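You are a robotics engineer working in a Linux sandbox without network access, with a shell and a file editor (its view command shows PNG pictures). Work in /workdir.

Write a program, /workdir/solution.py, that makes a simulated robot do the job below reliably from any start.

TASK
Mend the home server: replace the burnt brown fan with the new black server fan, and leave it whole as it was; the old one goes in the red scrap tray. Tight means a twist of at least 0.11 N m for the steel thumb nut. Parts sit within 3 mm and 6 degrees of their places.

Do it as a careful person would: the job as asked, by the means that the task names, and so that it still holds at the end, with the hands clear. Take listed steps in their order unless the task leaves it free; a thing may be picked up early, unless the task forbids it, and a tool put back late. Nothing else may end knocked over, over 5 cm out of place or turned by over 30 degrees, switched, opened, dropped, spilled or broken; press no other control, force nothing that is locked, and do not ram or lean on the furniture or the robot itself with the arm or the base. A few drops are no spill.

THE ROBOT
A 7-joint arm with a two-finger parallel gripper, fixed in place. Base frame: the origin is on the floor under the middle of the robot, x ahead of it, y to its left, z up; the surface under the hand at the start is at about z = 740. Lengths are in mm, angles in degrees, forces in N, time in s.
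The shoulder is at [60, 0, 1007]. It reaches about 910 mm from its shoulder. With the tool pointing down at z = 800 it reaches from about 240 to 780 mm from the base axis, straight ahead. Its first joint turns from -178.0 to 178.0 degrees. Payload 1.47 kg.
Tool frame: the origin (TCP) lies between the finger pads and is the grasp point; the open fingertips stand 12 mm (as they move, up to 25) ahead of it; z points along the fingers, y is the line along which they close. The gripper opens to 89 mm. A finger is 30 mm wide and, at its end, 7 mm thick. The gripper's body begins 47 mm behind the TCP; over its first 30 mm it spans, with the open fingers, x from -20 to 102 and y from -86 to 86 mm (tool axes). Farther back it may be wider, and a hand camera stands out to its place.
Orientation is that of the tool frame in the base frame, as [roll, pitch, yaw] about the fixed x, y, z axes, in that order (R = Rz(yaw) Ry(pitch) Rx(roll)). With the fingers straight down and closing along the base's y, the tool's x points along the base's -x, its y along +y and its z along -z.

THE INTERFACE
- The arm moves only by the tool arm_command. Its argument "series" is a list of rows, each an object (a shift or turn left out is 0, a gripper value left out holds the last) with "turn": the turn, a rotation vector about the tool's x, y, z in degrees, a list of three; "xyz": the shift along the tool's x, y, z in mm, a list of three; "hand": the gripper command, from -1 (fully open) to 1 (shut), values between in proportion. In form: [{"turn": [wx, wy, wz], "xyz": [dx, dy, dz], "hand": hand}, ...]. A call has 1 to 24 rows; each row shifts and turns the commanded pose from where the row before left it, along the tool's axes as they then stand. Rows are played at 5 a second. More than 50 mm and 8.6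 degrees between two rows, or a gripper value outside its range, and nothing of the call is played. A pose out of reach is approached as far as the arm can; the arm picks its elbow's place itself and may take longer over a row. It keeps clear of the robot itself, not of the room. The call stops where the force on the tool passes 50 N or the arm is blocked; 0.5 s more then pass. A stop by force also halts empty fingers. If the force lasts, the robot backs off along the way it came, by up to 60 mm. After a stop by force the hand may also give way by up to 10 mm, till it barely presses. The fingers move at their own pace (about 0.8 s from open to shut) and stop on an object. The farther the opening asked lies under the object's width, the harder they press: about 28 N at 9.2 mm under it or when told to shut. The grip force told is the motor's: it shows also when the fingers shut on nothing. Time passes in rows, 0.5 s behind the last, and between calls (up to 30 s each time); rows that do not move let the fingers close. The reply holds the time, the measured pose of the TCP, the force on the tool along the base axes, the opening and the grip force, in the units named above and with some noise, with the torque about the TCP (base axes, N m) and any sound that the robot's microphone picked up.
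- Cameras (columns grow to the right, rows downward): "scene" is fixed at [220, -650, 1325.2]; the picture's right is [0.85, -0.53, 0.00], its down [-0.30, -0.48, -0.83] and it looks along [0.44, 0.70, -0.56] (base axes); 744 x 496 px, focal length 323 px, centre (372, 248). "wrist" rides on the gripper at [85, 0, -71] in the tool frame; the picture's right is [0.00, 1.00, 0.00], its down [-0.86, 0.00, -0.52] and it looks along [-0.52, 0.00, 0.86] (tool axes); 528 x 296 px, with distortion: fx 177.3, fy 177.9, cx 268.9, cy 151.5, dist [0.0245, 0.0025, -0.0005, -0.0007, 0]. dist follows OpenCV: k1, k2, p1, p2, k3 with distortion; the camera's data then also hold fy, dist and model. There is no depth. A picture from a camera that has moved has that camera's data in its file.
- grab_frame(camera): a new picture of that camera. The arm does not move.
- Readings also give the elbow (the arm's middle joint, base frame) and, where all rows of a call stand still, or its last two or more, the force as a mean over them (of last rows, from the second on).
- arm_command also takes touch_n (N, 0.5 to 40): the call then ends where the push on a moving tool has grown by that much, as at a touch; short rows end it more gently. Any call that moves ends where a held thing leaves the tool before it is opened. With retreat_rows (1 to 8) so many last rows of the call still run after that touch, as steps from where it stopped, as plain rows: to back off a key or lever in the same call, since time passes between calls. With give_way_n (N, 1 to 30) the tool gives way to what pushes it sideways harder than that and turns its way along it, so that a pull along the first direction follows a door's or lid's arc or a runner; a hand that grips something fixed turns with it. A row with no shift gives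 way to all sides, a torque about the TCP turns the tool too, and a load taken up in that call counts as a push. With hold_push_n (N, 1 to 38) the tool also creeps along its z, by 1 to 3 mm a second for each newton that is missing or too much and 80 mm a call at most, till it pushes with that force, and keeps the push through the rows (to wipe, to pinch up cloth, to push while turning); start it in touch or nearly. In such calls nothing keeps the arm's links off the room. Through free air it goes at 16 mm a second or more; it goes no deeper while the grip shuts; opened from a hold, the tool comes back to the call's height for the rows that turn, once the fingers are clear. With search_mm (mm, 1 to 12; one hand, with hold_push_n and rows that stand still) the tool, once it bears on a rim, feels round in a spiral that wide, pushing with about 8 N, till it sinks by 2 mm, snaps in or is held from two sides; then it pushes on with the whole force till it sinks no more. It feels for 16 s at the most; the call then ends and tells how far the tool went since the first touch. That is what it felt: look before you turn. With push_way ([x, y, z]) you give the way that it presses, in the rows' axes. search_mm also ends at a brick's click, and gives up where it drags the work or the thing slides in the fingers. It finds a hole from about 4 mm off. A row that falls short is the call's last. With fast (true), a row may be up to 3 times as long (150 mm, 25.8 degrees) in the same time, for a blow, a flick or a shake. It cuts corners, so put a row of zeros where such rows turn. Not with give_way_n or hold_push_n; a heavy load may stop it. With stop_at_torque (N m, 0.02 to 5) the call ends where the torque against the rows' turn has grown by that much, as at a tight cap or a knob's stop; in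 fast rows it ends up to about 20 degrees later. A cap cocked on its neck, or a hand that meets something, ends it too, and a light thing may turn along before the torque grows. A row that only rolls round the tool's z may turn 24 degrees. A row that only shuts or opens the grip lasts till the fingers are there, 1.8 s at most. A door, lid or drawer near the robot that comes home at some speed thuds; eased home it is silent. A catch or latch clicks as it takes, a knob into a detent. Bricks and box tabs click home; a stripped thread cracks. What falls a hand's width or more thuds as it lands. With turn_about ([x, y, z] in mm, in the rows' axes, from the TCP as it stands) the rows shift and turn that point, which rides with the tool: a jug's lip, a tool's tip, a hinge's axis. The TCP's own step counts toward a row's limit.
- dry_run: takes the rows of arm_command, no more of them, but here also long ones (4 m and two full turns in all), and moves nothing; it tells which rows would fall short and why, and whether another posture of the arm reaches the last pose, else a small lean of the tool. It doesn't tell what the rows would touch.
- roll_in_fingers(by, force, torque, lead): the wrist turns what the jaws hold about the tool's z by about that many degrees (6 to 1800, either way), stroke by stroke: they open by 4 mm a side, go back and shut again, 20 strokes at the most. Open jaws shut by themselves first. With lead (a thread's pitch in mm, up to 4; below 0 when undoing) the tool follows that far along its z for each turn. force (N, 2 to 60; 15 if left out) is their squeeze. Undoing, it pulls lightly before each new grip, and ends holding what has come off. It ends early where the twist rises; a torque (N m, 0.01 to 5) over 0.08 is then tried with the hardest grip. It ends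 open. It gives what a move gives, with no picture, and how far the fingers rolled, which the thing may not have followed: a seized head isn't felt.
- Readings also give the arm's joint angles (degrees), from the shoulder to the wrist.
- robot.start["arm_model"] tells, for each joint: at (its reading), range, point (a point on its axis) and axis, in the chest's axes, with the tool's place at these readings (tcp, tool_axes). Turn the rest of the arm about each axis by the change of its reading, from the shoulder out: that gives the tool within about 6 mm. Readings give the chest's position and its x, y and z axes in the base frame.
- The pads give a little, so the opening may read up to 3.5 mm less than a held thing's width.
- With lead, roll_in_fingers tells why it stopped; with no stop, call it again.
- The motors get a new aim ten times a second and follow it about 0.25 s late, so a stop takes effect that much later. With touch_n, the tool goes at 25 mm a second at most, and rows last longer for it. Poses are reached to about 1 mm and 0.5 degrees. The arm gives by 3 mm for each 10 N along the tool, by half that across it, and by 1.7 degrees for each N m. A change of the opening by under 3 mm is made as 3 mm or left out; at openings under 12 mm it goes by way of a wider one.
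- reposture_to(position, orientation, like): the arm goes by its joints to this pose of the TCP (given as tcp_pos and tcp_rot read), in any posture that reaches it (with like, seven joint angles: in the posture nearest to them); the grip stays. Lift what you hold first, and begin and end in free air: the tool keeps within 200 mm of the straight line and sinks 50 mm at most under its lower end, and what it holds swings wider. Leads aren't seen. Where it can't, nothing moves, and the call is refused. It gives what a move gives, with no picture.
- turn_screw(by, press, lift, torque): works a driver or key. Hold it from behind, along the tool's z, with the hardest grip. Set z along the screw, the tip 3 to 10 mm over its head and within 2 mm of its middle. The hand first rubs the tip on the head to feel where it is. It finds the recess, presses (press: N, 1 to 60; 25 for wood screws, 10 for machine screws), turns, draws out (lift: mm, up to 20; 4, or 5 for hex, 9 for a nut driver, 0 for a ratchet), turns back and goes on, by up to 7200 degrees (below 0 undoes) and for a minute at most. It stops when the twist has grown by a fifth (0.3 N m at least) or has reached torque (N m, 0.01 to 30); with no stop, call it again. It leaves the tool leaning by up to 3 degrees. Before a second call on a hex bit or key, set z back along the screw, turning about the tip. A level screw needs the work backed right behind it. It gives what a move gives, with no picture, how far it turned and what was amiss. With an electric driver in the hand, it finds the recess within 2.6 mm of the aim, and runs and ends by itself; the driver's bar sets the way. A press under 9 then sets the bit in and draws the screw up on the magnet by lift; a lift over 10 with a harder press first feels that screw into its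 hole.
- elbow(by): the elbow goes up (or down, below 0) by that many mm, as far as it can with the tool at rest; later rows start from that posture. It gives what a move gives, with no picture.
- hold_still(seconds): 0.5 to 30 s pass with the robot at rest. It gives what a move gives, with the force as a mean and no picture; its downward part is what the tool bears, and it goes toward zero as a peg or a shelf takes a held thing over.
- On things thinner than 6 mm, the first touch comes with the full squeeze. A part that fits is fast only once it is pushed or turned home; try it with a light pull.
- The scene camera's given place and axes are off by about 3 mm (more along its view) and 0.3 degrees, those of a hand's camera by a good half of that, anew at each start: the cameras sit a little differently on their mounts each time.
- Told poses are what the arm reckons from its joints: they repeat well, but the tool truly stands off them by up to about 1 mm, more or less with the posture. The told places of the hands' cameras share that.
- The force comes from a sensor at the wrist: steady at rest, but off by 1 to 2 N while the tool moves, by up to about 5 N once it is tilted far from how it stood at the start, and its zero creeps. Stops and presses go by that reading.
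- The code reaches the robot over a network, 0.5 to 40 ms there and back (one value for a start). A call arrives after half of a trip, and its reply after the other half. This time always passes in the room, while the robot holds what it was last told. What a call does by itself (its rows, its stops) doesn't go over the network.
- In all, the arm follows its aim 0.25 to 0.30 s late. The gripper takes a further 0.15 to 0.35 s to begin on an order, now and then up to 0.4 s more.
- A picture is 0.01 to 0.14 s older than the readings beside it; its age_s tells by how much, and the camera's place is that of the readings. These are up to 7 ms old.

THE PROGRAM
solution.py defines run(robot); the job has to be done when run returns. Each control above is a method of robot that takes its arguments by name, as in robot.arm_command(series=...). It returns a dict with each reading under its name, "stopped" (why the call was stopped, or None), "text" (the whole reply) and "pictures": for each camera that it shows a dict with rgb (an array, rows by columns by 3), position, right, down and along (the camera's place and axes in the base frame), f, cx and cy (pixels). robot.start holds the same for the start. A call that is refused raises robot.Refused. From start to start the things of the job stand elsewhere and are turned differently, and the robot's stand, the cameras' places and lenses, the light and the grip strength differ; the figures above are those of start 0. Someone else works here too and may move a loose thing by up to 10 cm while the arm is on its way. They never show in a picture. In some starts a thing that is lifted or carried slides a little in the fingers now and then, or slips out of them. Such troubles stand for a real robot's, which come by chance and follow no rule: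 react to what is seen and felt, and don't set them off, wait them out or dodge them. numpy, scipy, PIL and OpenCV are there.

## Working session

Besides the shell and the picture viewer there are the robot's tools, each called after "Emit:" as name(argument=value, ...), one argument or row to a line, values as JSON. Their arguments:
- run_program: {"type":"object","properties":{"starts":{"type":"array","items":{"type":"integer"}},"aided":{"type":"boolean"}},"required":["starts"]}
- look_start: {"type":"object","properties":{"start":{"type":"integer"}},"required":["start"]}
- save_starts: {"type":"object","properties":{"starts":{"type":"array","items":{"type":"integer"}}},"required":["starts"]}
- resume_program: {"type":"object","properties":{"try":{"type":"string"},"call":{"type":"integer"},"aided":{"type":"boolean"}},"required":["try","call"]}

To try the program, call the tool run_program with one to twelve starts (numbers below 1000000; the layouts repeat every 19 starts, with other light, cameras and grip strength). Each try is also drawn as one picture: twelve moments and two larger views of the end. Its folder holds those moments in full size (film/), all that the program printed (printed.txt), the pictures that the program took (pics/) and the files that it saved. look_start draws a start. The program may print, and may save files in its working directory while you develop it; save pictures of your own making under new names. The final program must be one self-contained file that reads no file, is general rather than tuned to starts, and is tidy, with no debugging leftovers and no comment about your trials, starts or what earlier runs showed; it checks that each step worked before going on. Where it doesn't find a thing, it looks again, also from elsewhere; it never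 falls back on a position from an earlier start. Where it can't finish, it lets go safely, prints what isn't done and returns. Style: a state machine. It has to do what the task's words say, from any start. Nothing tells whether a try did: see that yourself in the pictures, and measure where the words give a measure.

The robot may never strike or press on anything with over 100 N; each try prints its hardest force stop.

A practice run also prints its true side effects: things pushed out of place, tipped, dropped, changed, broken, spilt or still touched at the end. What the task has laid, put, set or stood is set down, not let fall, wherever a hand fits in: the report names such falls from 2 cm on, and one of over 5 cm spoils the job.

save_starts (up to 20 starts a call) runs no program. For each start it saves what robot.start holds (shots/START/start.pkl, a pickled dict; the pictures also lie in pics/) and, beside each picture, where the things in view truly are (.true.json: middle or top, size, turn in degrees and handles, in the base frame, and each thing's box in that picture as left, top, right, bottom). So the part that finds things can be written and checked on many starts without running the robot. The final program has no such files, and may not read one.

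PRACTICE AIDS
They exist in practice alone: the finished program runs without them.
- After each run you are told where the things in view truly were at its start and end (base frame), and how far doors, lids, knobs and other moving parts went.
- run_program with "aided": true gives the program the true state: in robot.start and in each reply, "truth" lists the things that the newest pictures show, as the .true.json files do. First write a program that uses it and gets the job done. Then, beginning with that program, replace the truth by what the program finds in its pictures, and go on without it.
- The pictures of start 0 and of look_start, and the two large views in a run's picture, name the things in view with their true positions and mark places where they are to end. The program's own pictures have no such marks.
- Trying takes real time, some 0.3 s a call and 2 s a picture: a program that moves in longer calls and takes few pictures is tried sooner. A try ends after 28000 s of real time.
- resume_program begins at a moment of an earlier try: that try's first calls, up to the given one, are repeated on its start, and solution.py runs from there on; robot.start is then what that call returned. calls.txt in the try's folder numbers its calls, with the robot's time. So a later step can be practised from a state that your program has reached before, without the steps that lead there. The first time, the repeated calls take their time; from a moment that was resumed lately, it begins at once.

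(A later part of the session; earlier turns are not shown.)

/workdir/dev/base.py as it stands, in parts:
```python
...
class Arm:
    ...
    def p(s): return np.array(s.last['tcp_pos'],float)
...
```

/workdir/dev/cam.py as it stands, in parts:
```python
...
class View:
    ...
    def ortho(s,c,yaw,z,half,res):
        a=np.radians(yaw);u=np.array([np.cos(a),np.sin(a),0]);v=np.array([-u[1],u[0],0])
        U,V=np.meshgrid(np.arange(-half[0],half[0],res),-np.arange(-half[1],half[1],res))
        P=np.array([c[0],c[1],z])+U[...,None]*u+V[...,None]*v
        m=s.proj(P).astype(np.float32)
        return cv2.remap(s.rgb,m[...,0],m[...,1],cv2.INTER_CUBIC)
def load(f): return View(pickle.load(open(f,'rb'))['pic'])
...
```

```bash
cd /workdir && ls && cat dev/base.py && cat dev/cam.py && cat dev/sheet.py && cat solution.py | tail -90
```

```text
dev
pics
runs
shots
solution.py
start0
summ.py
import numpy as np, cv2, pickle
from scipy.spatial.transform import Rotation as Rot
Z=np.array([0,0,1.])
def rmat(rpy): return Rot.from_euler('xyz', rpy, degrees=True).as_matrix()
def rpy(R): return Rot.from_matrix(R).as_euler('xyz',degrees=True).tolist()
def hand(w): return float(np.clip(1-2*w/88.8,-1,1))
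def down(xdir_deg, tilt=0.0):
    a=np.radians(xdir_deg); x=np.array([np.cos(a),np.sin(a),0]); z=np.array([0,0,-1.]); y=np.cross(z,x)
    return np.column_stack([x,y,z])@Rot.from_euler('y',tilt,degrees=True).as_matrix()
def at(p,z): return np.array([p[0],p[1],z],float)
class Arm:
    def __init__(s,robot):
        s.r=robot; s.last=robot.start; s.sync()
    def sync(s): s.cp,s.cR=s.p,s.R
    @property
    def p(s): return np.array(s.last['tcp_pos'],float)
    @property
    def R(s): return rmat(s.last['tcp_rot'])
    def rows(s,p,R,step=40,ang=8,w=None):
        p0,R0=s.cp,s.cR
        rv=Rot.from_matrix(R0.T@R).as_rotvec()
        n=int(max(1,np.ceil(np.linalg.norm(p-p0)/step),np.ceil(np.degrees(np.linalg.norm(rv))/ang)))
        out=[];Rc=R0;poses=[]
        for i in range(n):
            row={'xyz':(Rc.T@(p-p0)/n).tolist(),'turn':(np.degrees(rv)/n).tolist()}
            if w is not None: row['hand']=hand(w)
            out.append(row); Rc=Rc@Rot.from_rotvec(rv/n).as_matrix(); poses.append((p0+(p-p0)*(i+1)/n,Rc))
        return out[:24],poses[:24][-1],n<=24
    def go(s,p,R=None,step=40,ang=8,w=None,**kw):
        p=np.array(p,float); R=s.cR if R is None else R
        while True:
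            rows,end,done=s.rows(p,R,step,ang,w); p0=s.cp
            s.last=s.r.arm_command(series=rows,**kw)
            if s.last['stopped']:
                d=end[0]-p0; s.cp=p0+d*np.clip((s.p-p0)@d/max(d@d,1e-6),0,1); break
            s.cp,s.cR=end
            if done: break
        s.log('go e=%s'%(s.p-p).round(1))
        return s.last
    def settle(s,tol=0.3,n=4):
        for i in range(n):
            e=s.cp-s.p
            if np.linalg.norm(e)<tol: break
            s.last=s.r.arm_command(series=[{'xyz':(s.cR.T@e*0.8).tolist()}]); s.log(' settle e=%s'%(s.p-s.cp).round(1))
    def repost(s,p,xdir):
        az=np.degrees(np.arctan2(p[1],p[0]-60)); R=down(xdir)
        s.last=s.r.reposture_to(position=list(map(float,p)),orientation=rpy(R),like=[az,25,0,100,0,60,(az-xdir+180)%360-180]); s.cp,s.cR=np.array(p,float),R; s.log('repost e=%s'%(s.p-p).round(1))
    def log(s,tag):
        l=s.last
        extra=[x for x in l['text'].split('\n') if x.split(':')[0] not in('time_s','tcp_pos','tcp_rot','force','wrist_torque','grip_width','finger_force','joint angles','elbow','chest position','chest axes','mean force',"truth","joints allow a turn about the tool's z of")]
        print(tag,'|t',l['time_s'],l['tcp_pos'],l['tcp_rot'],'F',l['force'],'T',l['wrist_torque'],'w',l['grip_width'],l['finger_force'],'J3,7',l['joint angles'][2::4],' / '.join(extra)[:200])
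    def grip(s,w,n=1):
        s.last=s.r.arm_command(series=[{'hand':hand(w)}]*n); s.log('grip %s'%w); return s.last
    def snap(s,name,cam='wrist',show=()):
        r=s.r.grab_frame(camera=cam)
        pickle.dump({'pic':r['pictures'][cam],'truth':r.get('truth'),'tcp_pos':s.last['tcp_pos'],'tcp_rot':s.last['tcp_rot'],'w':s.last['grip_width']},open(name+'.pkl','wb'))
        cv2.imwrite(name+'.png',r['pictures'][cam]['rgb'][:,:,::-1])
        for t in r.get('truth') or []:
            if any(k in t['name'] for k in show) and 'centre' in t: print('    T',name,t['name'],t['centre'],t['yaw'],t['tilt'],t['size'])
        return r
import numpy as np, cv2, pickle
class View:
    def __init__(s,pic):
        s.rgb=np.asarray(pic['rgb']); s.pos=np.array(pic['position'],float)
        s.R=np.array([pic['right'],pic['down'],pic['along']],float)
        s.K=np.array([[pic['f'],0,pic['cx']],[0,pic.get('fy',pic['f']),pic['cy']],[0,0,1.]]); s.d=np.array(pic.get('dist',[0]*5),float)
    def proj(s,P):
        q=(np.asarray(P,float)-s.pos)@s.R.T; z=np.maximum(q[...,2],1e-3); x=q[...,0]/z; y=q[...,1]/z
        r=np.minimum(x*x+y*y,9); k1,k2,p1,p2,k3=s.d; g=1+r*(k1+r*(k2+r*k3))
        return np.stack([s.K[0,0]*(x*g+2*p1*x*y+p2*(r+2*x*x))+s.K[0,2],s.K[1,1]*(y*g+p1*(r+2*y*y)+2*p2*x*y)+s.K[1,2]],-1)
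    def ortho(s,c,yaw,z,half,res):
        a=np.radians(yaw);u=np.array([np.cos(a),np.sin(a),0]);v=np.array([-u[1],u[0],0])
        U,V=np.meshgrid(np.arange(-half[0],half[0],res),-np.arange(-half[1],half[1],res))
        P=np.array([c[0],c[1],z])+U[...,None]*u+V[...,None]*v
        m=s.proj(P).astype(np.float32)
        return cv2.remap(s.rgb,m[...,0],m[...,1],cv2.INTER_CUBIC)
def load(f): return View(pickle.load(open(f,'rb'))['pic'])
def grid(im,half,res,step=10):
    im=im.copy()
    for x in range(-int(half[0])//step*step,int(half[0]),step):
        X=int(round((x+half[0])/res)); cv2.line(im,(X,0),(X,8 if x%50 else 20),(255,255,0),1)
        if x%50==0: cv2.putText(im,str(x),(X+2,28),0,0.4,(255,255,0))
    for y in range(-int(half[1])//step*step,int(half[1]),step):
        Y=int(round((half[1]-y)/res)); cv2.line(im,(0,Y),(8 if y%50 else 20,Y),(255,255,0),1)
    return im
import sys,cv2,numpy as np
out=sys.argv[1]; sc=float(sys.argv[2]); n=int(sys.argv[3]); fs=sys.argv[4:]
ims=[]
for f in fs:
    im=cv2.imread(f); im=cv2.resize(im,None,fx=sc,fy=sc,interpolation=cv2.INTER_CUBIC)
    cv2.putText(im,'/'.join(f.split('/')[-2:]),(3,14),0,0.5,(0,255,255),1); ims.append(im)
h=max(i.shape[0] for i in ims);w=max(i.shape[1] for i in ims)
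S=np.zeros((h*((len(ims)+n-1)//n),w*n,3),np.uint8)
for k,i in enumerate(ims): S[k//n*h:k//n*h+i.shape[0],k%n*w:k%n*w+i.shape[1]]=i
cv2.imwrite(out,S)
import numpy as np, cv2, pickle
from scipy.spatial.transform import Rotation as Rot
Z=np.array([0,0,1.])
def rmat(rpy): return Rot.from_euler('xyz', rpy, degrees=True).as_matrix()
def rpy(R): return Rot.from_matrix(R).as_euler('xyz',degrees=True).tolist()
def hand(w): return float(np.clip(1-2*w/88.8,-1,1))
def down(xdir_deg, tilt=0.0):
    a=np.radians(xdir_deg); x=np.array([np.cos(a),np.sin(a),0]); z=np.array([0,0,-1.]); y=np.cross(z,x)
    return np.column_stack([x,y,z])@Rot.from_euler('y',tilt,degrees=True).as_matrix()
def at(p,z): return np.array([p[0],p[1],z],float)
class Arm:
    def __init__(s,robot):
        s.r=robot; s.last=robot.start; s.sync()
    def sync(s): s.cp,s.cR=s.p,s.R
    @property
    def p(s): return np.array(s.last['tcp_pos'],float)
    @property
    def R(s): return rmat(s.last['tcp_rot'])
    def rows(s,p,R,step=40,ang=8,w=None):
        p0,R0=s.cp,s.cR
        rv=Rot.from_matrix(R0.T@R).as_rotvec()
        n=int(max(1,np.ceil(np.linalg.norm(p-p0)/step),np.ceil(np.degrees(np.linalg.norm(rv))/ang)))
        out=[];Rc=R0;poses=[]
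        for i in range(n):
            row={'xyz':(Rc.T@(p-p0)/n).tolist(),'turn':(np.degrees(rv)/n).tolist()}
            if w is not None: row['hand']=hand(w)
            out.append(row); Rc=Rc@Rot.from_rotvec(rv/n).as_matrix(); poses.append((p0+(p-p0)*(i+1)/n,Rc))
        return out[:24],poses[:24][-1],n<=24
    def go(s,p,R=None,step=40,ang=8,w=None,**kw):
        p=np.array(p,float); R=s.cR if R is None else R
        while True:
            rows,end,done=s.rows(p,R,step,ang,w); p0=s.cp
            s.last=s.r.arm_command(series=rows,**kw)
            if s.last['stopped']:
                d=end[0]-p0; s.cp=p0+d*np.clip((s.p-p0)@d/max(d@d,1e-6),0,1); break
            s.cp,s.cR=end
            if done: break
        s.log('go e=%s'%(s.p-p).round(1))
        return s.last
    def settle(s,tol=0.3,n=4):
        for i in range(n):
            e=s.cp-s.p
            if np.linalg.norm(e)<tol: break
            s.last=s.r.arm_command(series=[{'xyz':(s.cR.T@e*0.8).tolist()}]); s.log(' settle e=%s'%(s.p-s.cp).round(1))
    def repost(s,p,xdir):
        az=np.degrees(np.arctan2(p[1],p[0]-60)); R=down(xdir)
        s.last=s.r.reposture_to(position=list(map(float,p)),orientation=rpy(R),like=[az,25,0,100,0,60,(az-xdir+180)%360-180]); s.cp,s.cR=np.array(p,float),R; s.log('repost e=%s'%(s.p-p).round(1))
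    def log(s,tag):
        l=s.last
        extra=[x for x in l['text'].split('\n') if x.split(':')[0] not in('time_s','tcp_pos','tcp_rot','force','wrist_torque','grip_width','finger_force','joint angles','elbow','chest position','chest axes','mean force',"truth","joints allow a turn about the tool's z of")]
        print(tag,'|t',l['time_s'],l['tcp_pos'],l['tcp_rot'],'F',l['force'],'T',l['wrist_torque'],'w',l['grip_width'],l['finger_force'],'J3,7',l['joint angles'][2::4],' / '.join(extra)[:200])
    def grip(s,w,n=1):
        s.last=s.r.arm_command(series=[{'hand':hand(w)}]*n); s.log('grip %s'%w); return s.last
    def snap(s,name,cam='wrist',show=()):
        r=s.r.grab_frame(camera=cam)
        pickle.dump({'pic':r['pictures'][cam],'truth':r.get('truth'),'tcp_pos':s.last['tcp_pos'],'tcp_rot':s.last['tcp_rot'],'w':s.last['grip_width']},open(name+'.pkl','wb'))
        cv2.imwrite(name+'.png',r['pictures'][cam]['rgb'][:,:,::-1])
        for t in r.get('truth') or []:
            if any(k in t['name'] for k in show) and 'centre' in t: print('    T',name,t['name'],t['centre'],t['yaw'],t['tilt'],t['size'])
        return r
def run(robot):
    a=Arm(robot)
    T=robot.start['truth']
    bar=[t for t in T if t['name']=='blue fan bar'][0]
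    c=np.array(bar['centre']); yaw=bar['yaw']
    u=np.array([np.cos(np.radians(yaw)),np.sin(np.radians(yaw)),0]); v=np.array([-u[1],u[0],0])
    def look(name,p,xd=None,**kw):
        a.go(p,None if xd is None else down(xd),**kw); a.last=robot.arm_command(series=[{'xyz':[0,0,0]}]); a.log(name); return a.snap(name)
    az=np.degrees(np.arctan2(c[1],c[0]-60)); rad=np.array([np.cos(np.radians(az)),np.sin(np.radians(az)),0])
    a.go(at(a.p,1090))
    a.repost(at(c-rad*60,1080),az+90); r=look('o0',a.cp); T=T+r['truth']
    r=look('o1',at(c-rad*60+u*200,1060),az+70); T=T+r['truth']
    r=look('o2',at(c-rad*60-u*150,1060),az+105); T=T+r['truth']
    look('c0',at(c,900),yaw+180)
    look('c1',at(c-u*90,850)); look('c2',at(c,850)); look('c3',at(c+u*90,850))
    a.go(at(c,880),down(yaw+135)); look('c4',at(c,880),yaw+90)
    look('c5',at(c,900),yaw); look('c6',at(c+u*90,850)); look('c7',at(c,850)); look('c8',at(c-u*90,850))
    a.go(at(c-u*90,835),w=0); a.go(at(c-u*90,815),step=1.5,touch_n=3)
    a.go(at(c-u*90,850),w=88); a.go(at(c,900),down(yaw+90)); look('c9',at(c+u*2+v*1,900),yaw+180.5)
    f=[t for t in T if t['name']=='black server fan' and t['centre'][2]<762][0]
    fc=np.array(f['centre']); print('fan',f)
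    faz=np.degrees(np.arctan2(fc[1],fc[0]-60)); frad=np.array([np.cos(np.radians(faz)),np.sin(np.radians(faz)),0])
    a.go(at(fc-frad*150,900),down(faz+120)); look('f0',at(fc,880),w=46); look('f1',at(fc,830)); a.go(at(fc,900)); a.go(at(fc-frad*150,900))
    t=[t for t in T if t['name']=='red scrap tray' and 'top' in t][0]; print('tray',t)
    tc=np.array(t['top']); taz=np.degrees(np.arctan2(tc[1],tc[0]-60))
    look('t0',at(tc,880),taz+90)
    a.go(at(c,950))
```

```bash
cd /workdir && ls runs runs/007_start2 runs/007_start2/pics | head -120; cat shots/0/pics/*wrist*.true.json | head -150
```

```text
runs:
002_start1
003_start9
004_start9
005_start9
006_start9
007_start13
007_start15
007_start17
007_start2
007_start4
007_start5
007_start6
007_start8

runs/007_start2:
c0.pkl
c0.png
c1.pkl
c1.png
c2.pkl
c2.png
c3.pkl
c3.png
c4.pkl
c4.png
c5.pkl
c5.png
c6.pkl
c6.png
c7.pkl
c7.png
c8.pkl
c8.png
c9.pkl
c9.png
calls.txt
f0.pkl
f0.png
f1.pkl
f1.png
film
film.png
o0.pkl
o0.png
o1.pkl
o1.png
o2.pkl
o2.png
pics
printed.txt
solution.py
t0.pkl
t0.png

runs/007_start2/pics:
000_scene.json
000_scene.png
000_wrist.json
000_wrist.png
005_wrist.json
005_wrist.png
009_wrist.json
009_wrist.png
012_wrist.json
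012_wrist.png
016_wrist.json
016_wrist.png
019_wrist.json
019_wrist.png
022_wrist.json
022_wrist.png
026_wrist.json
026_wrist.png
031_wrist.json
031_wrist.png
034_wrist.json
034_wrist.png
038_wrist.json
038_wrist.png
041_wrist.json
041_wrist.png
044_wrist.json
044_wrist.png
053_wrist.json
053_wrist.png
058_wrist.json
058_wrist.png
061_wrist.json
061_wrist.png
067_wrist.json
067_wrist.png
{"time_s": 0.0, "things": [{"name": "open home server", "centre": [478.0, 477.0, 770.0], "size": [264.0, 213.0, 61.0], "yaw": -50.0, "tilt": 0, "foot_top_z": [740.0, 801.0], "box": [212, 139, 331, 232]}, {"name": "black server fan", "centre": [429.0, 504.0, 765.0], "size": [40.0, 28.0, 40.0], "yaw": -50.0, "tilt": 0, "foot_top_z": [745.0, 785.0], "box": [272, 173, 291, 192]}, {"name": "black server fan", "centre": [672.0, 375.0, 760.0], "size": [40.0, 28.0, 40.0], "yaw": -120.0, "tilt": 0, "foot_top_z": [740.0, 780.0], "box": [234, 226, 249, 244]}, {"name": "black server fan", "centre": [495.0, 424.0, 765.0], "size": [40.0, 28.0, 40.0], "yaw": -50.0, "tilt": 0, "foot_top_z": [745.0, 785.0], "box": [245, 191, 260, 209]}, {"name": "blue fan bar", "centre": [462.0, 464.0, 793.0], "size": [204.0, 14.0, 17.0], "yaw": -50.0, "tilt": 0, "foot_top_z": [785.0, 802.0], "box": [238, 176, 299, 212]}, {"name": "steel thumb nut", "centre": [404.0, 533.0, 794.0], "size": [20.0, 20.0, 13.0], "yaw": -50.0, "tilt": 0, "foot_top_z": [788.0, 801.0], "box": [290, 177, 298, 186]}, {"name": "steel thumb nut", "centre": [520.0, 395.0, 794.0], "size": [20.0, 20.0, 13.0], "yaw": -50.0, "tilt": 0, "foot_top_z": [788.0, 801.0], "box": [239, 209, 246, 217]}, {"name": "burnt brown fan", "centre": [462.0, 464.0, 765.0], "size": [40.0, 28.0, 40.0], "yaw": -50.0, "tilt": 0, "foot_top_z": [745.0, 785.0], "box": [258, 182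, 275, 197]}, {"name": "red scrap tray", "top": [240.0, 676.0, 744.0], "size": [114.0, 94.0], "yaw": -34.0}, {"name": "red scrap tray", "centre": [240.0, 676.0, 754.0], "size": [120.0, 100.0, 28.0], "yaw": -34.0, "tilt": 0, "foot_top_z": [740.0, 768.0], "box": [325, 74, 404, 147]}]}
```

```bash
cd /workdir && mkdir -p /tmp/v && python dev/sheet.py /tmp/v/a.png 1 3 runs/007_start2/{o0,o1,o2,c0,c1,c2,c4,c5,c6,f0,f1,t0}.png && python dev/sheet.py /tmp/v/b.png 1 3 runs/007_start{2,4,5,6,8,13,15,17}/c0.png runs/007_start{4,5,8,15}/o0.png
```

```text
(no output)
```

View /tmp/v/a.png

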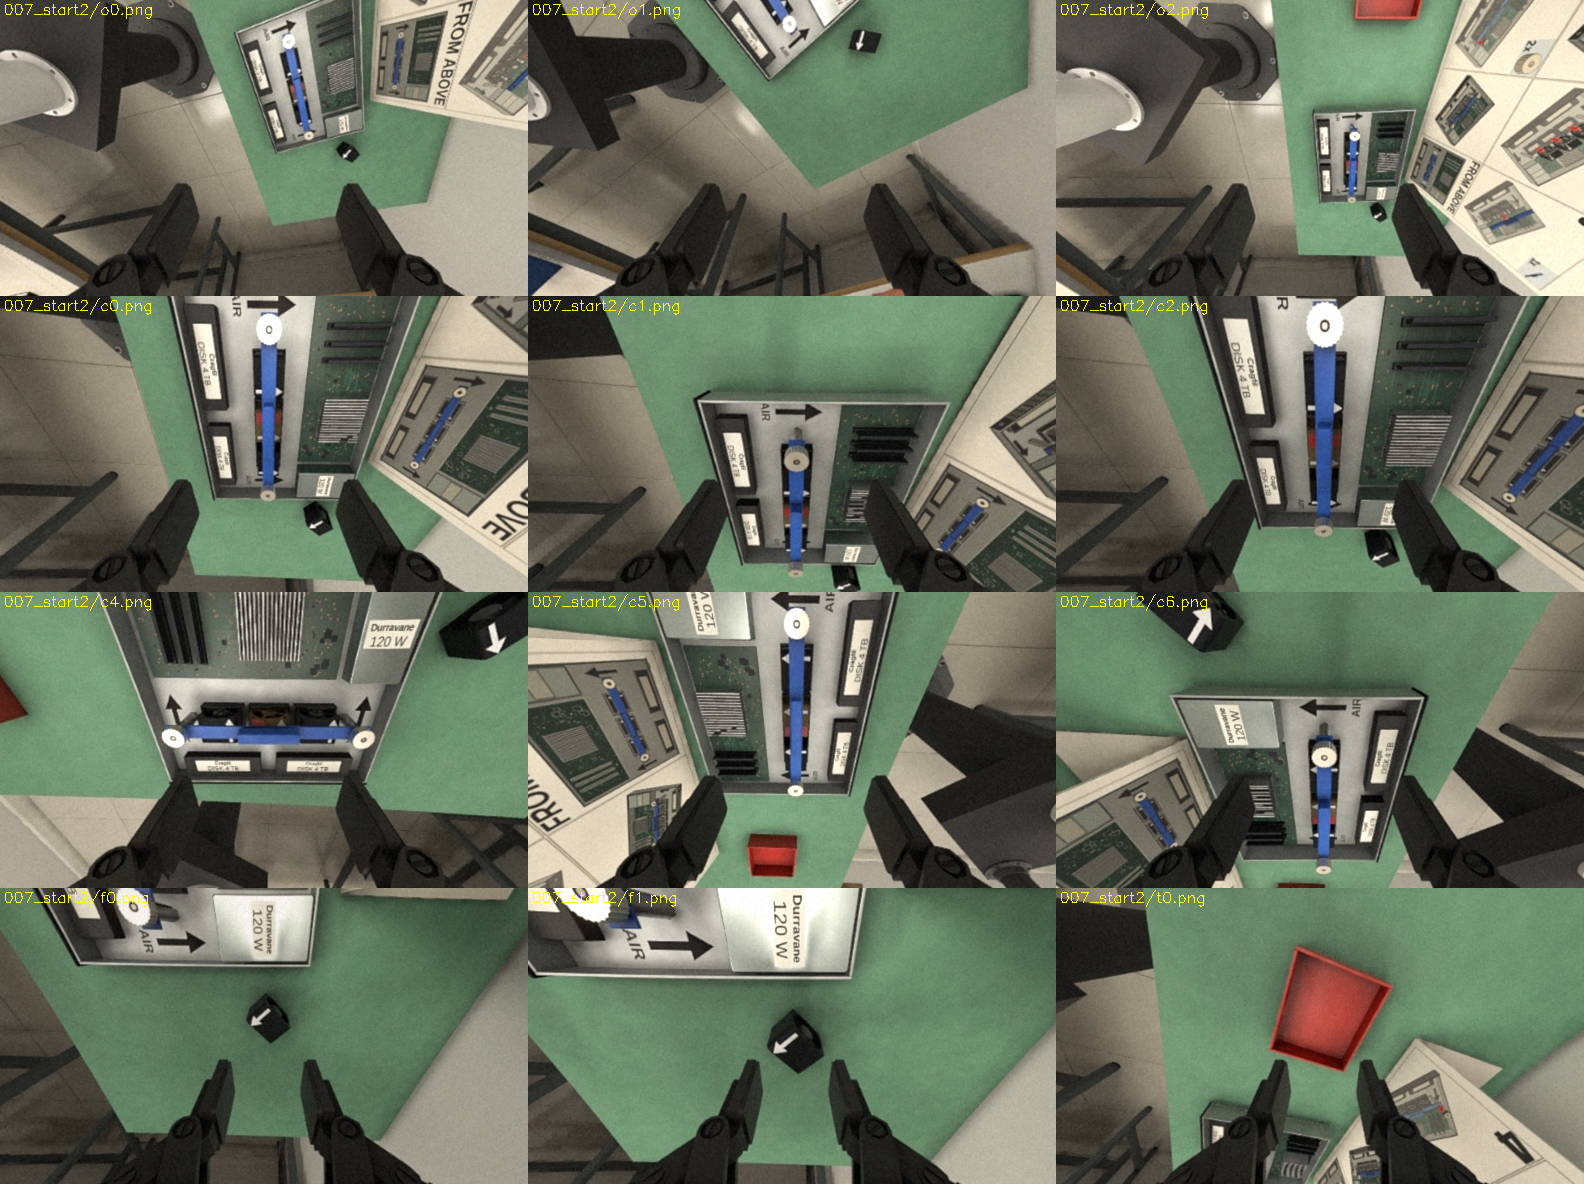

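View /tmp/v/b.png

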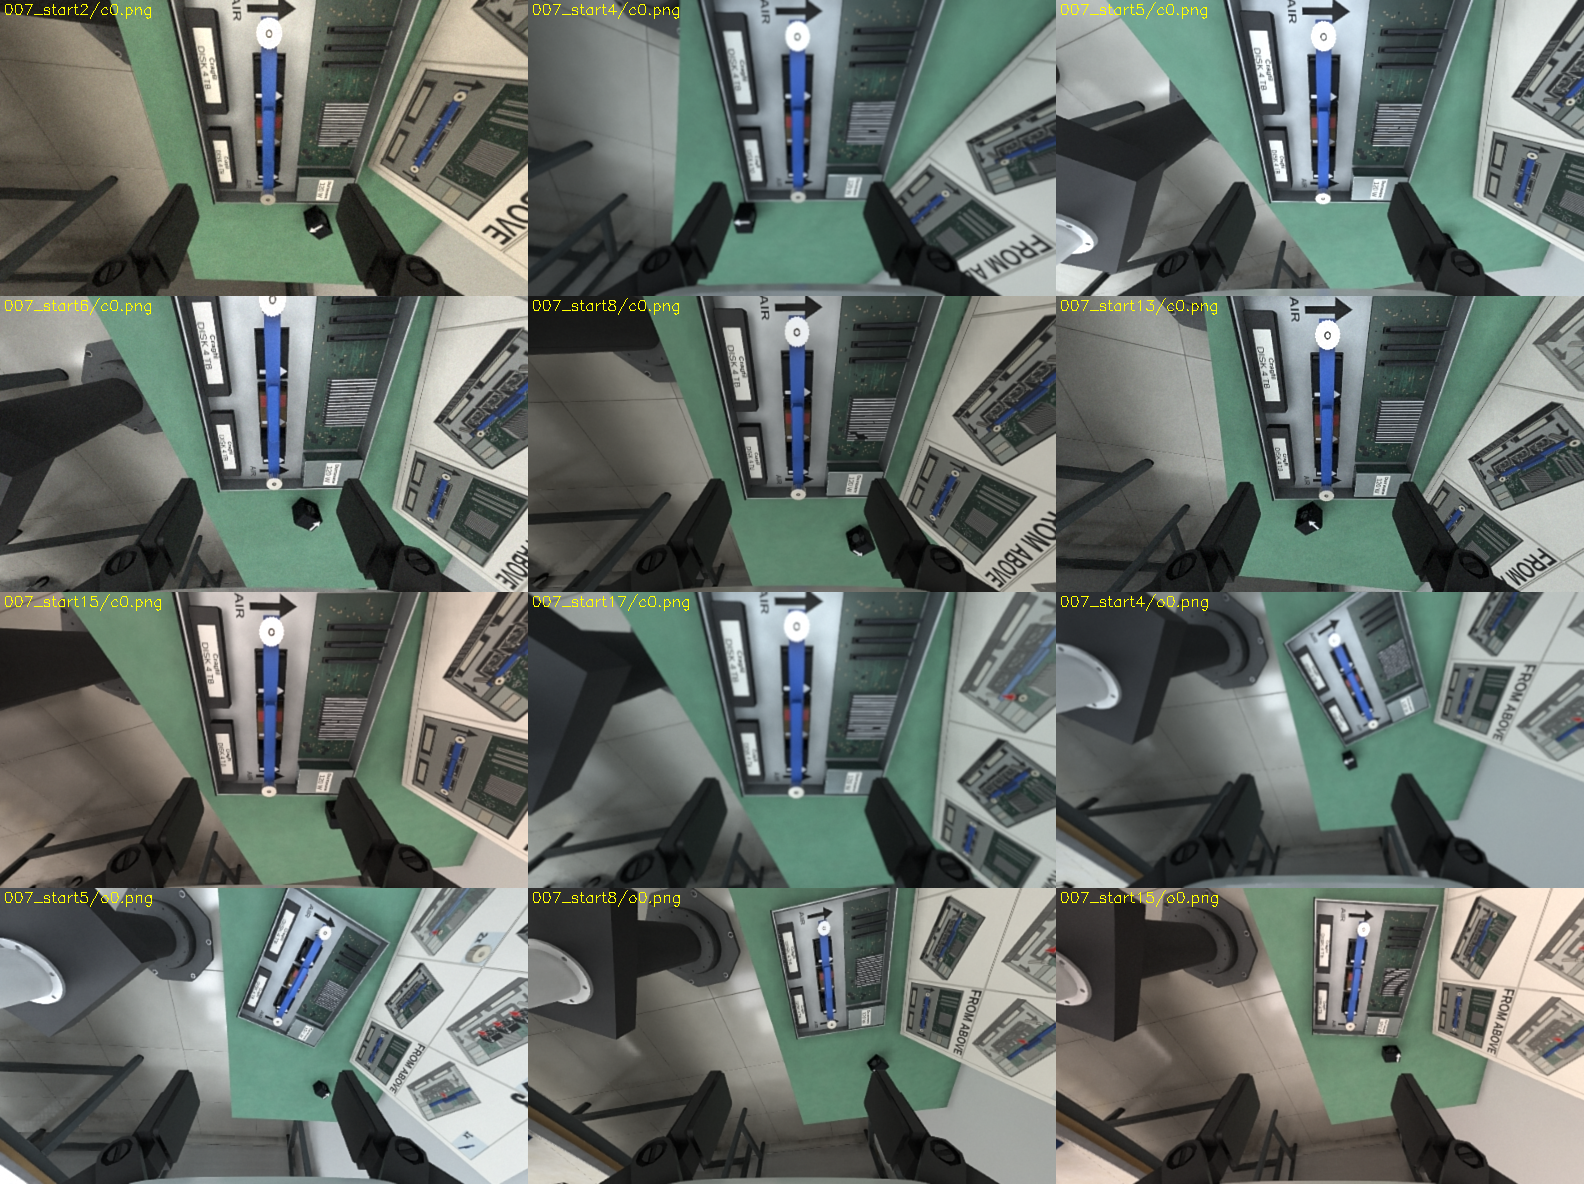

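```bash
cd /workdir && cat > dev/nutview.py <<'E'
import sys; sys.path.insert(0,'dev')
from cam import *
rows=[]
for st in (2,4,8,17):
    row=[]
    for nm,k in (('c0',0),('c0',1),('c1',0),('c2',0),('c2',1),('c3',1),('c4',0),('c4',1),('c5',1),('c6',1)):
        d=pickle.load(open(f'runs/007_start{st}/{nm}.pkl','rb')); V=View(d['pic'])
        T=pickle.load(open(f'runs/007_start{st}/c0.pkl','rb'))['truth']
        bar=[t for t in T if t['name']=='blue fan bar'][0]; yaw=bar['yaw']; u=np.array([np.cos(np.radians(yaw)),np.sin(np.radians(yaw)),0])
        c=np.array(bar['centre'])+u*(-90,90)[k]
        im=V.ortho(c,yaw,801,(19,19),0.25); cv2.putText(im,nm+str(k),(2,12),0,0.4,(255,255,0)); row.append(im)
    rows.append(np.hstack(row))
cv2.imwrite('/tmp/v/a.png',np.vstack(rows)[:,:,::-1])
E
python dev/nutview.py; ls runs/005_start9 runs/006_start9 | grep png | tr '\n' ' '; python dev/sheet.py /tmp/v/b.png 1 3 runs/005_start9/{h0,h1,h2,h3,b0,b1,b5,b10,s0}.png runs/006_start9/{k0,m0,g0}.png
```

```text
b0.png b1.png b10.png b11.png b2.png b3.png b4.png b5.png b6.png b7.png b8.png b9.png f0.png f1.png f2.png f3.png f4.png f5.png f6.png film.png h0.png h1.png h2.png h3.png h4.png h5.png r0.png r1.png r2.png s0.png s1.png s2.png s3.png s4.png film.png g0.png g1.png g2.png g3.png g4.png g5.png k0.png k1.png k2.png k3.png m0.png m1.png m2.png m3.png m4.png 
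```

View /tmp/v/a.png

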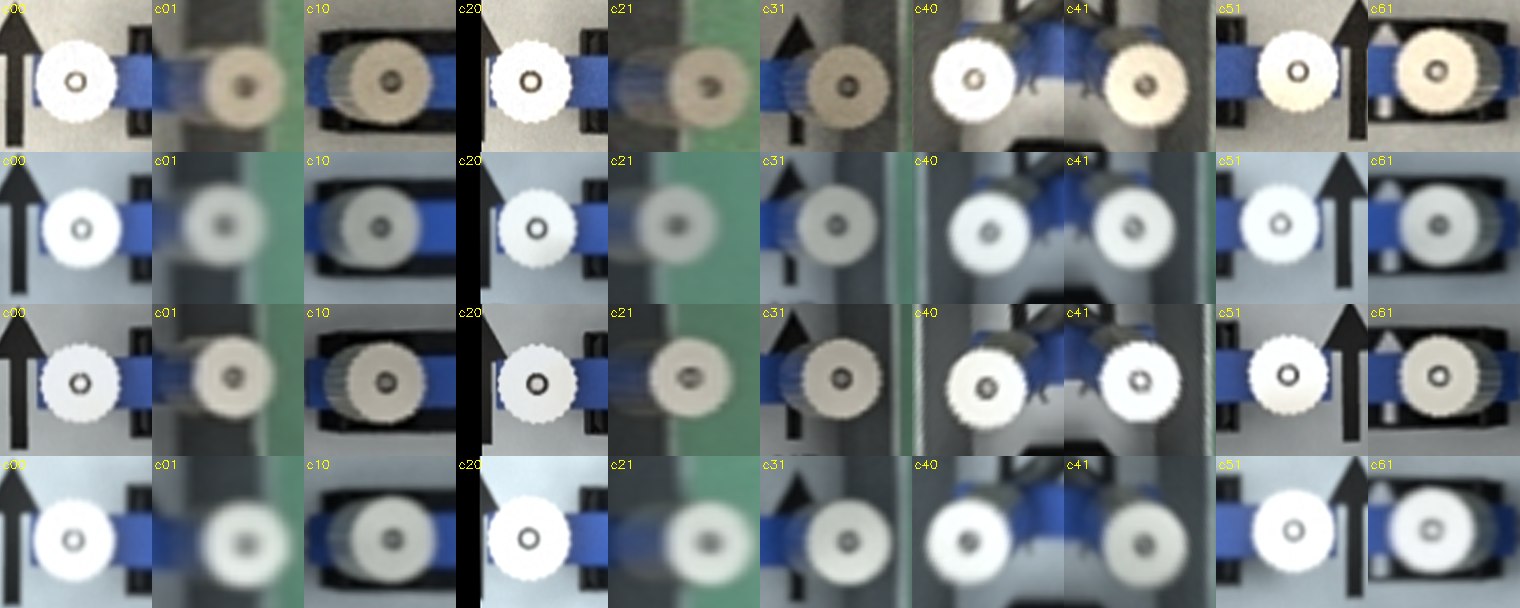

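View /tmp/v/b.png

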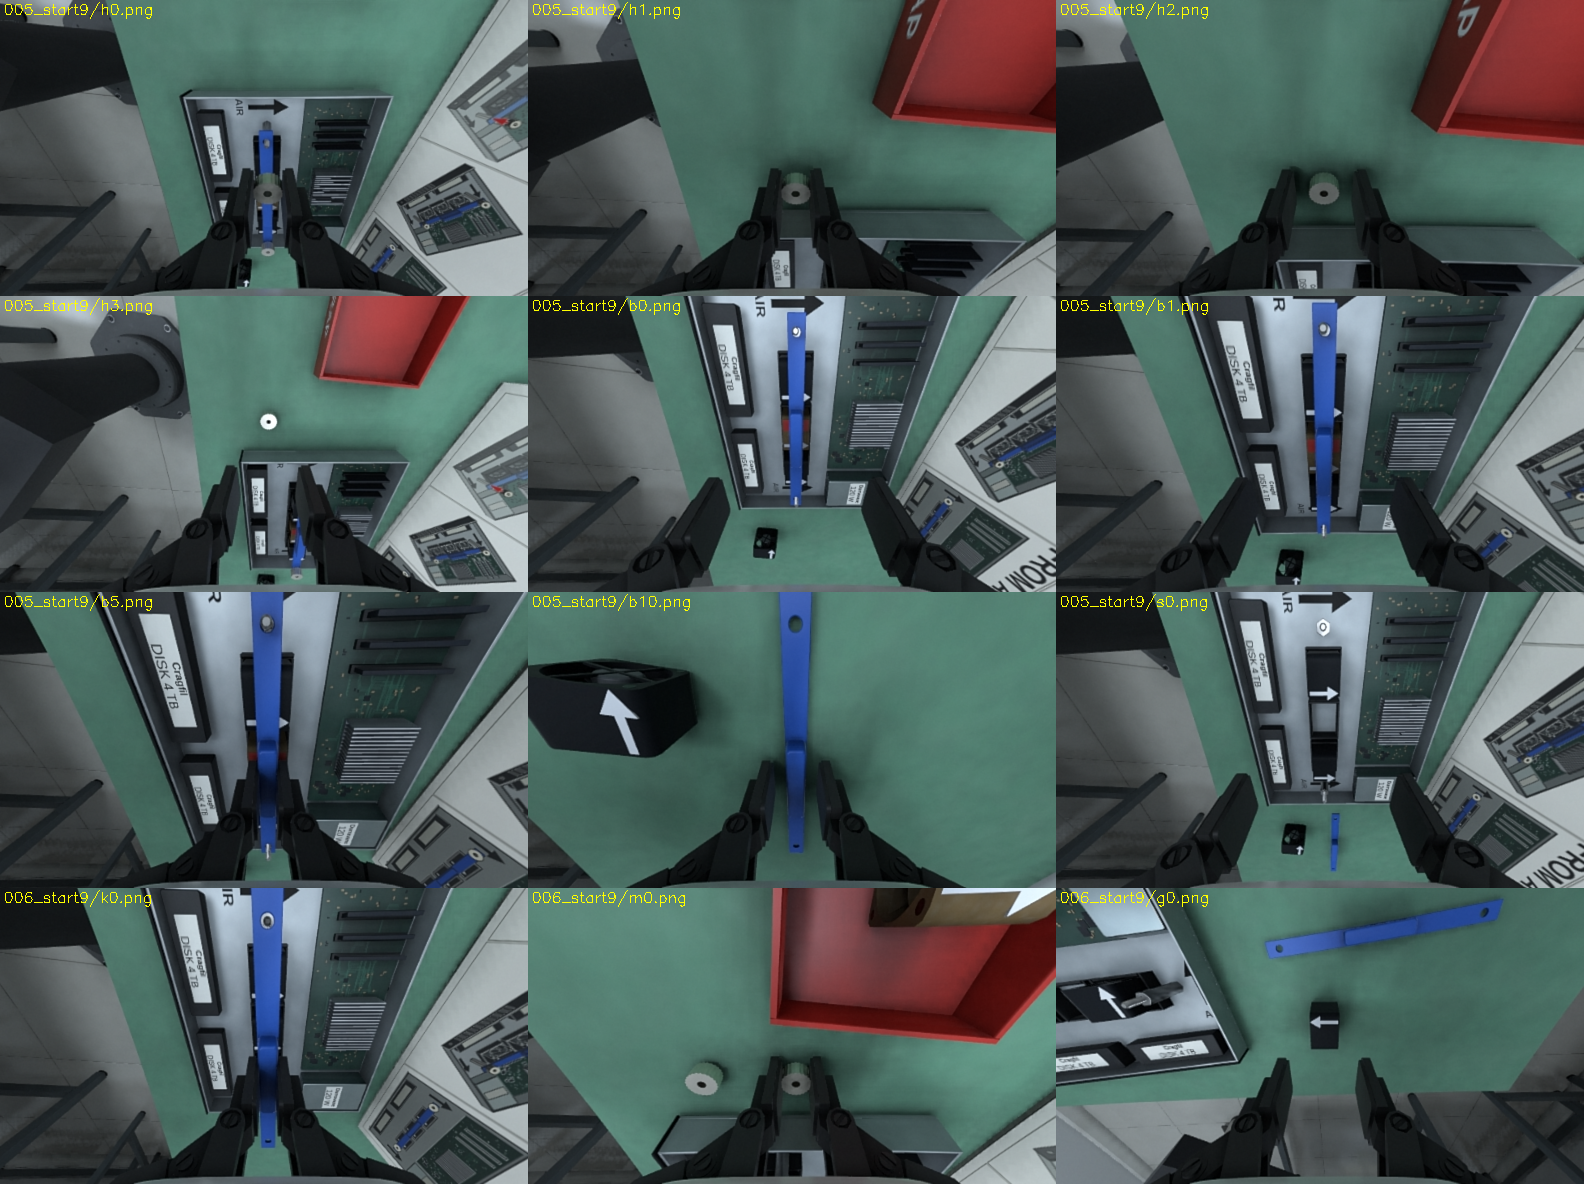

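```bash
cd /workdir && cat > dev/geom.py <<'E'
import json,glob,numpy as np,cv2
def things(s):
    T=[]
    for f in sorted(glob.glob(f'shots/{s}/pics/*.true.json')): T+=json.load(open(f))['things']
    return T
names=set()
S=np.full((4*380,5*400,3),255,np.uint8)
for s in range(19):
    T=things(s); names|={t['name'] for t in T}
    im=np.full((380,400,3),255,np.uint8)
    f=lambda p:(int(260-p[1]*0.26),int(300-p[0]*0.26))
    cv2.circle(im,f((60,0)),int(713*.26),(200,200,200)); cv2.circle(im,f((60,0)),3,(0,0,0))
    for t in T:
        if 'centre' not in t or 'size' not in t: continue
        a=np.radians(t['yaw']); u=np.array([np.cos(a),np.sin(a)]); v=np.array([-u[1],u[0]]); c=np.array(t['centre'][:2]); w,h=t['size'][:2]
        col=(0,0,255) if 'tray' in t['name'] else (255,0,0) if 'bar' in t['name'] else (0,150,0) if 'leaf' in t['name'] else (0,0,0)
        cv2.polylines(im,[np.array([f(c+u*w/2*i+v*h/2*j) for i,j in((1,1),(1,-1),(-1,-1),(-1,1))])],True,col)
    cv2.putText(im,str(s),(5,20),0,0.7,(0,0,0))
    S[s//5*380:s//5*380+380,s%5*400:s%5*400+400]=im
    L=[t for t in T if 'leaf' in t['name'] and 'centre' in t]
    F=[t for t in T if t['name']=='black server fan' and t['centre'][2]<762]
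    Y=[t for t in T if 'tray' in t['name'] and 'centre' in t]
    B=[t for t in T if 'bar' in t['name']]
    if L:
        L=L[0]; a=np.radians(L['yaw']); u=np.array([np.cos(a),np.sin(a)]); v=np.array([-u[1],u[0]]); c=np.array(L['centre'][:2])
        g=lambda t:((np.array(t[0]['centre'][:2])-c)@np.array([u,v]).T).round().tolist() if t else None
        print(s,'leaf',L['centre'],L['yaw'],L['size'],'fan',g(F),F and F[0]['yaw'],'tray',g(Y),'bar',g(B),B[0]['yaw'])
print(names)
cv2.imwrite('/tmp/v/a.png',cv2.resize(S,None,fx=.8,fy=.8,interpolation=cv2.INTER_AREA))
E
python dev/geom.py
```

```text
9 leaf [648.0, 564.0, 883.0] -48.0 [420.0, 145.0, 287.0] fan [269.0, -276.0] 41.0 tray None bar [31.0, -249.0] -41.0
11 leaf [556.0, 639.0, 883.0] -31.0 [420.0, 145.0, 287.0] fan [287.0, -206.0] -70.0 tray [-309.0, -228.0] bar [-58.0, -260.0] -50.0
15 leaf [759.0, 525.0, 883.0] -45.0 [420.0, 145.0, 287.0] fan [238.0, -182.0] 36.0 tray [-259.0, -226.0] bar [24.0, -252.0] -61.0
18 leaf [586.0, 530.0, 883.0] -43.0 [420.0, 145.0, 287.0] fan [269.0, -285.0] -138.0 tray [-278.0, -235.0] bar [71.0, -274.0] -60.0
{'server leaflet', 'steel thumb nut', 'red scrap tray', 'blue fan bar', 'burnt brown fan', 'black server fan', 'open home server'}
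```

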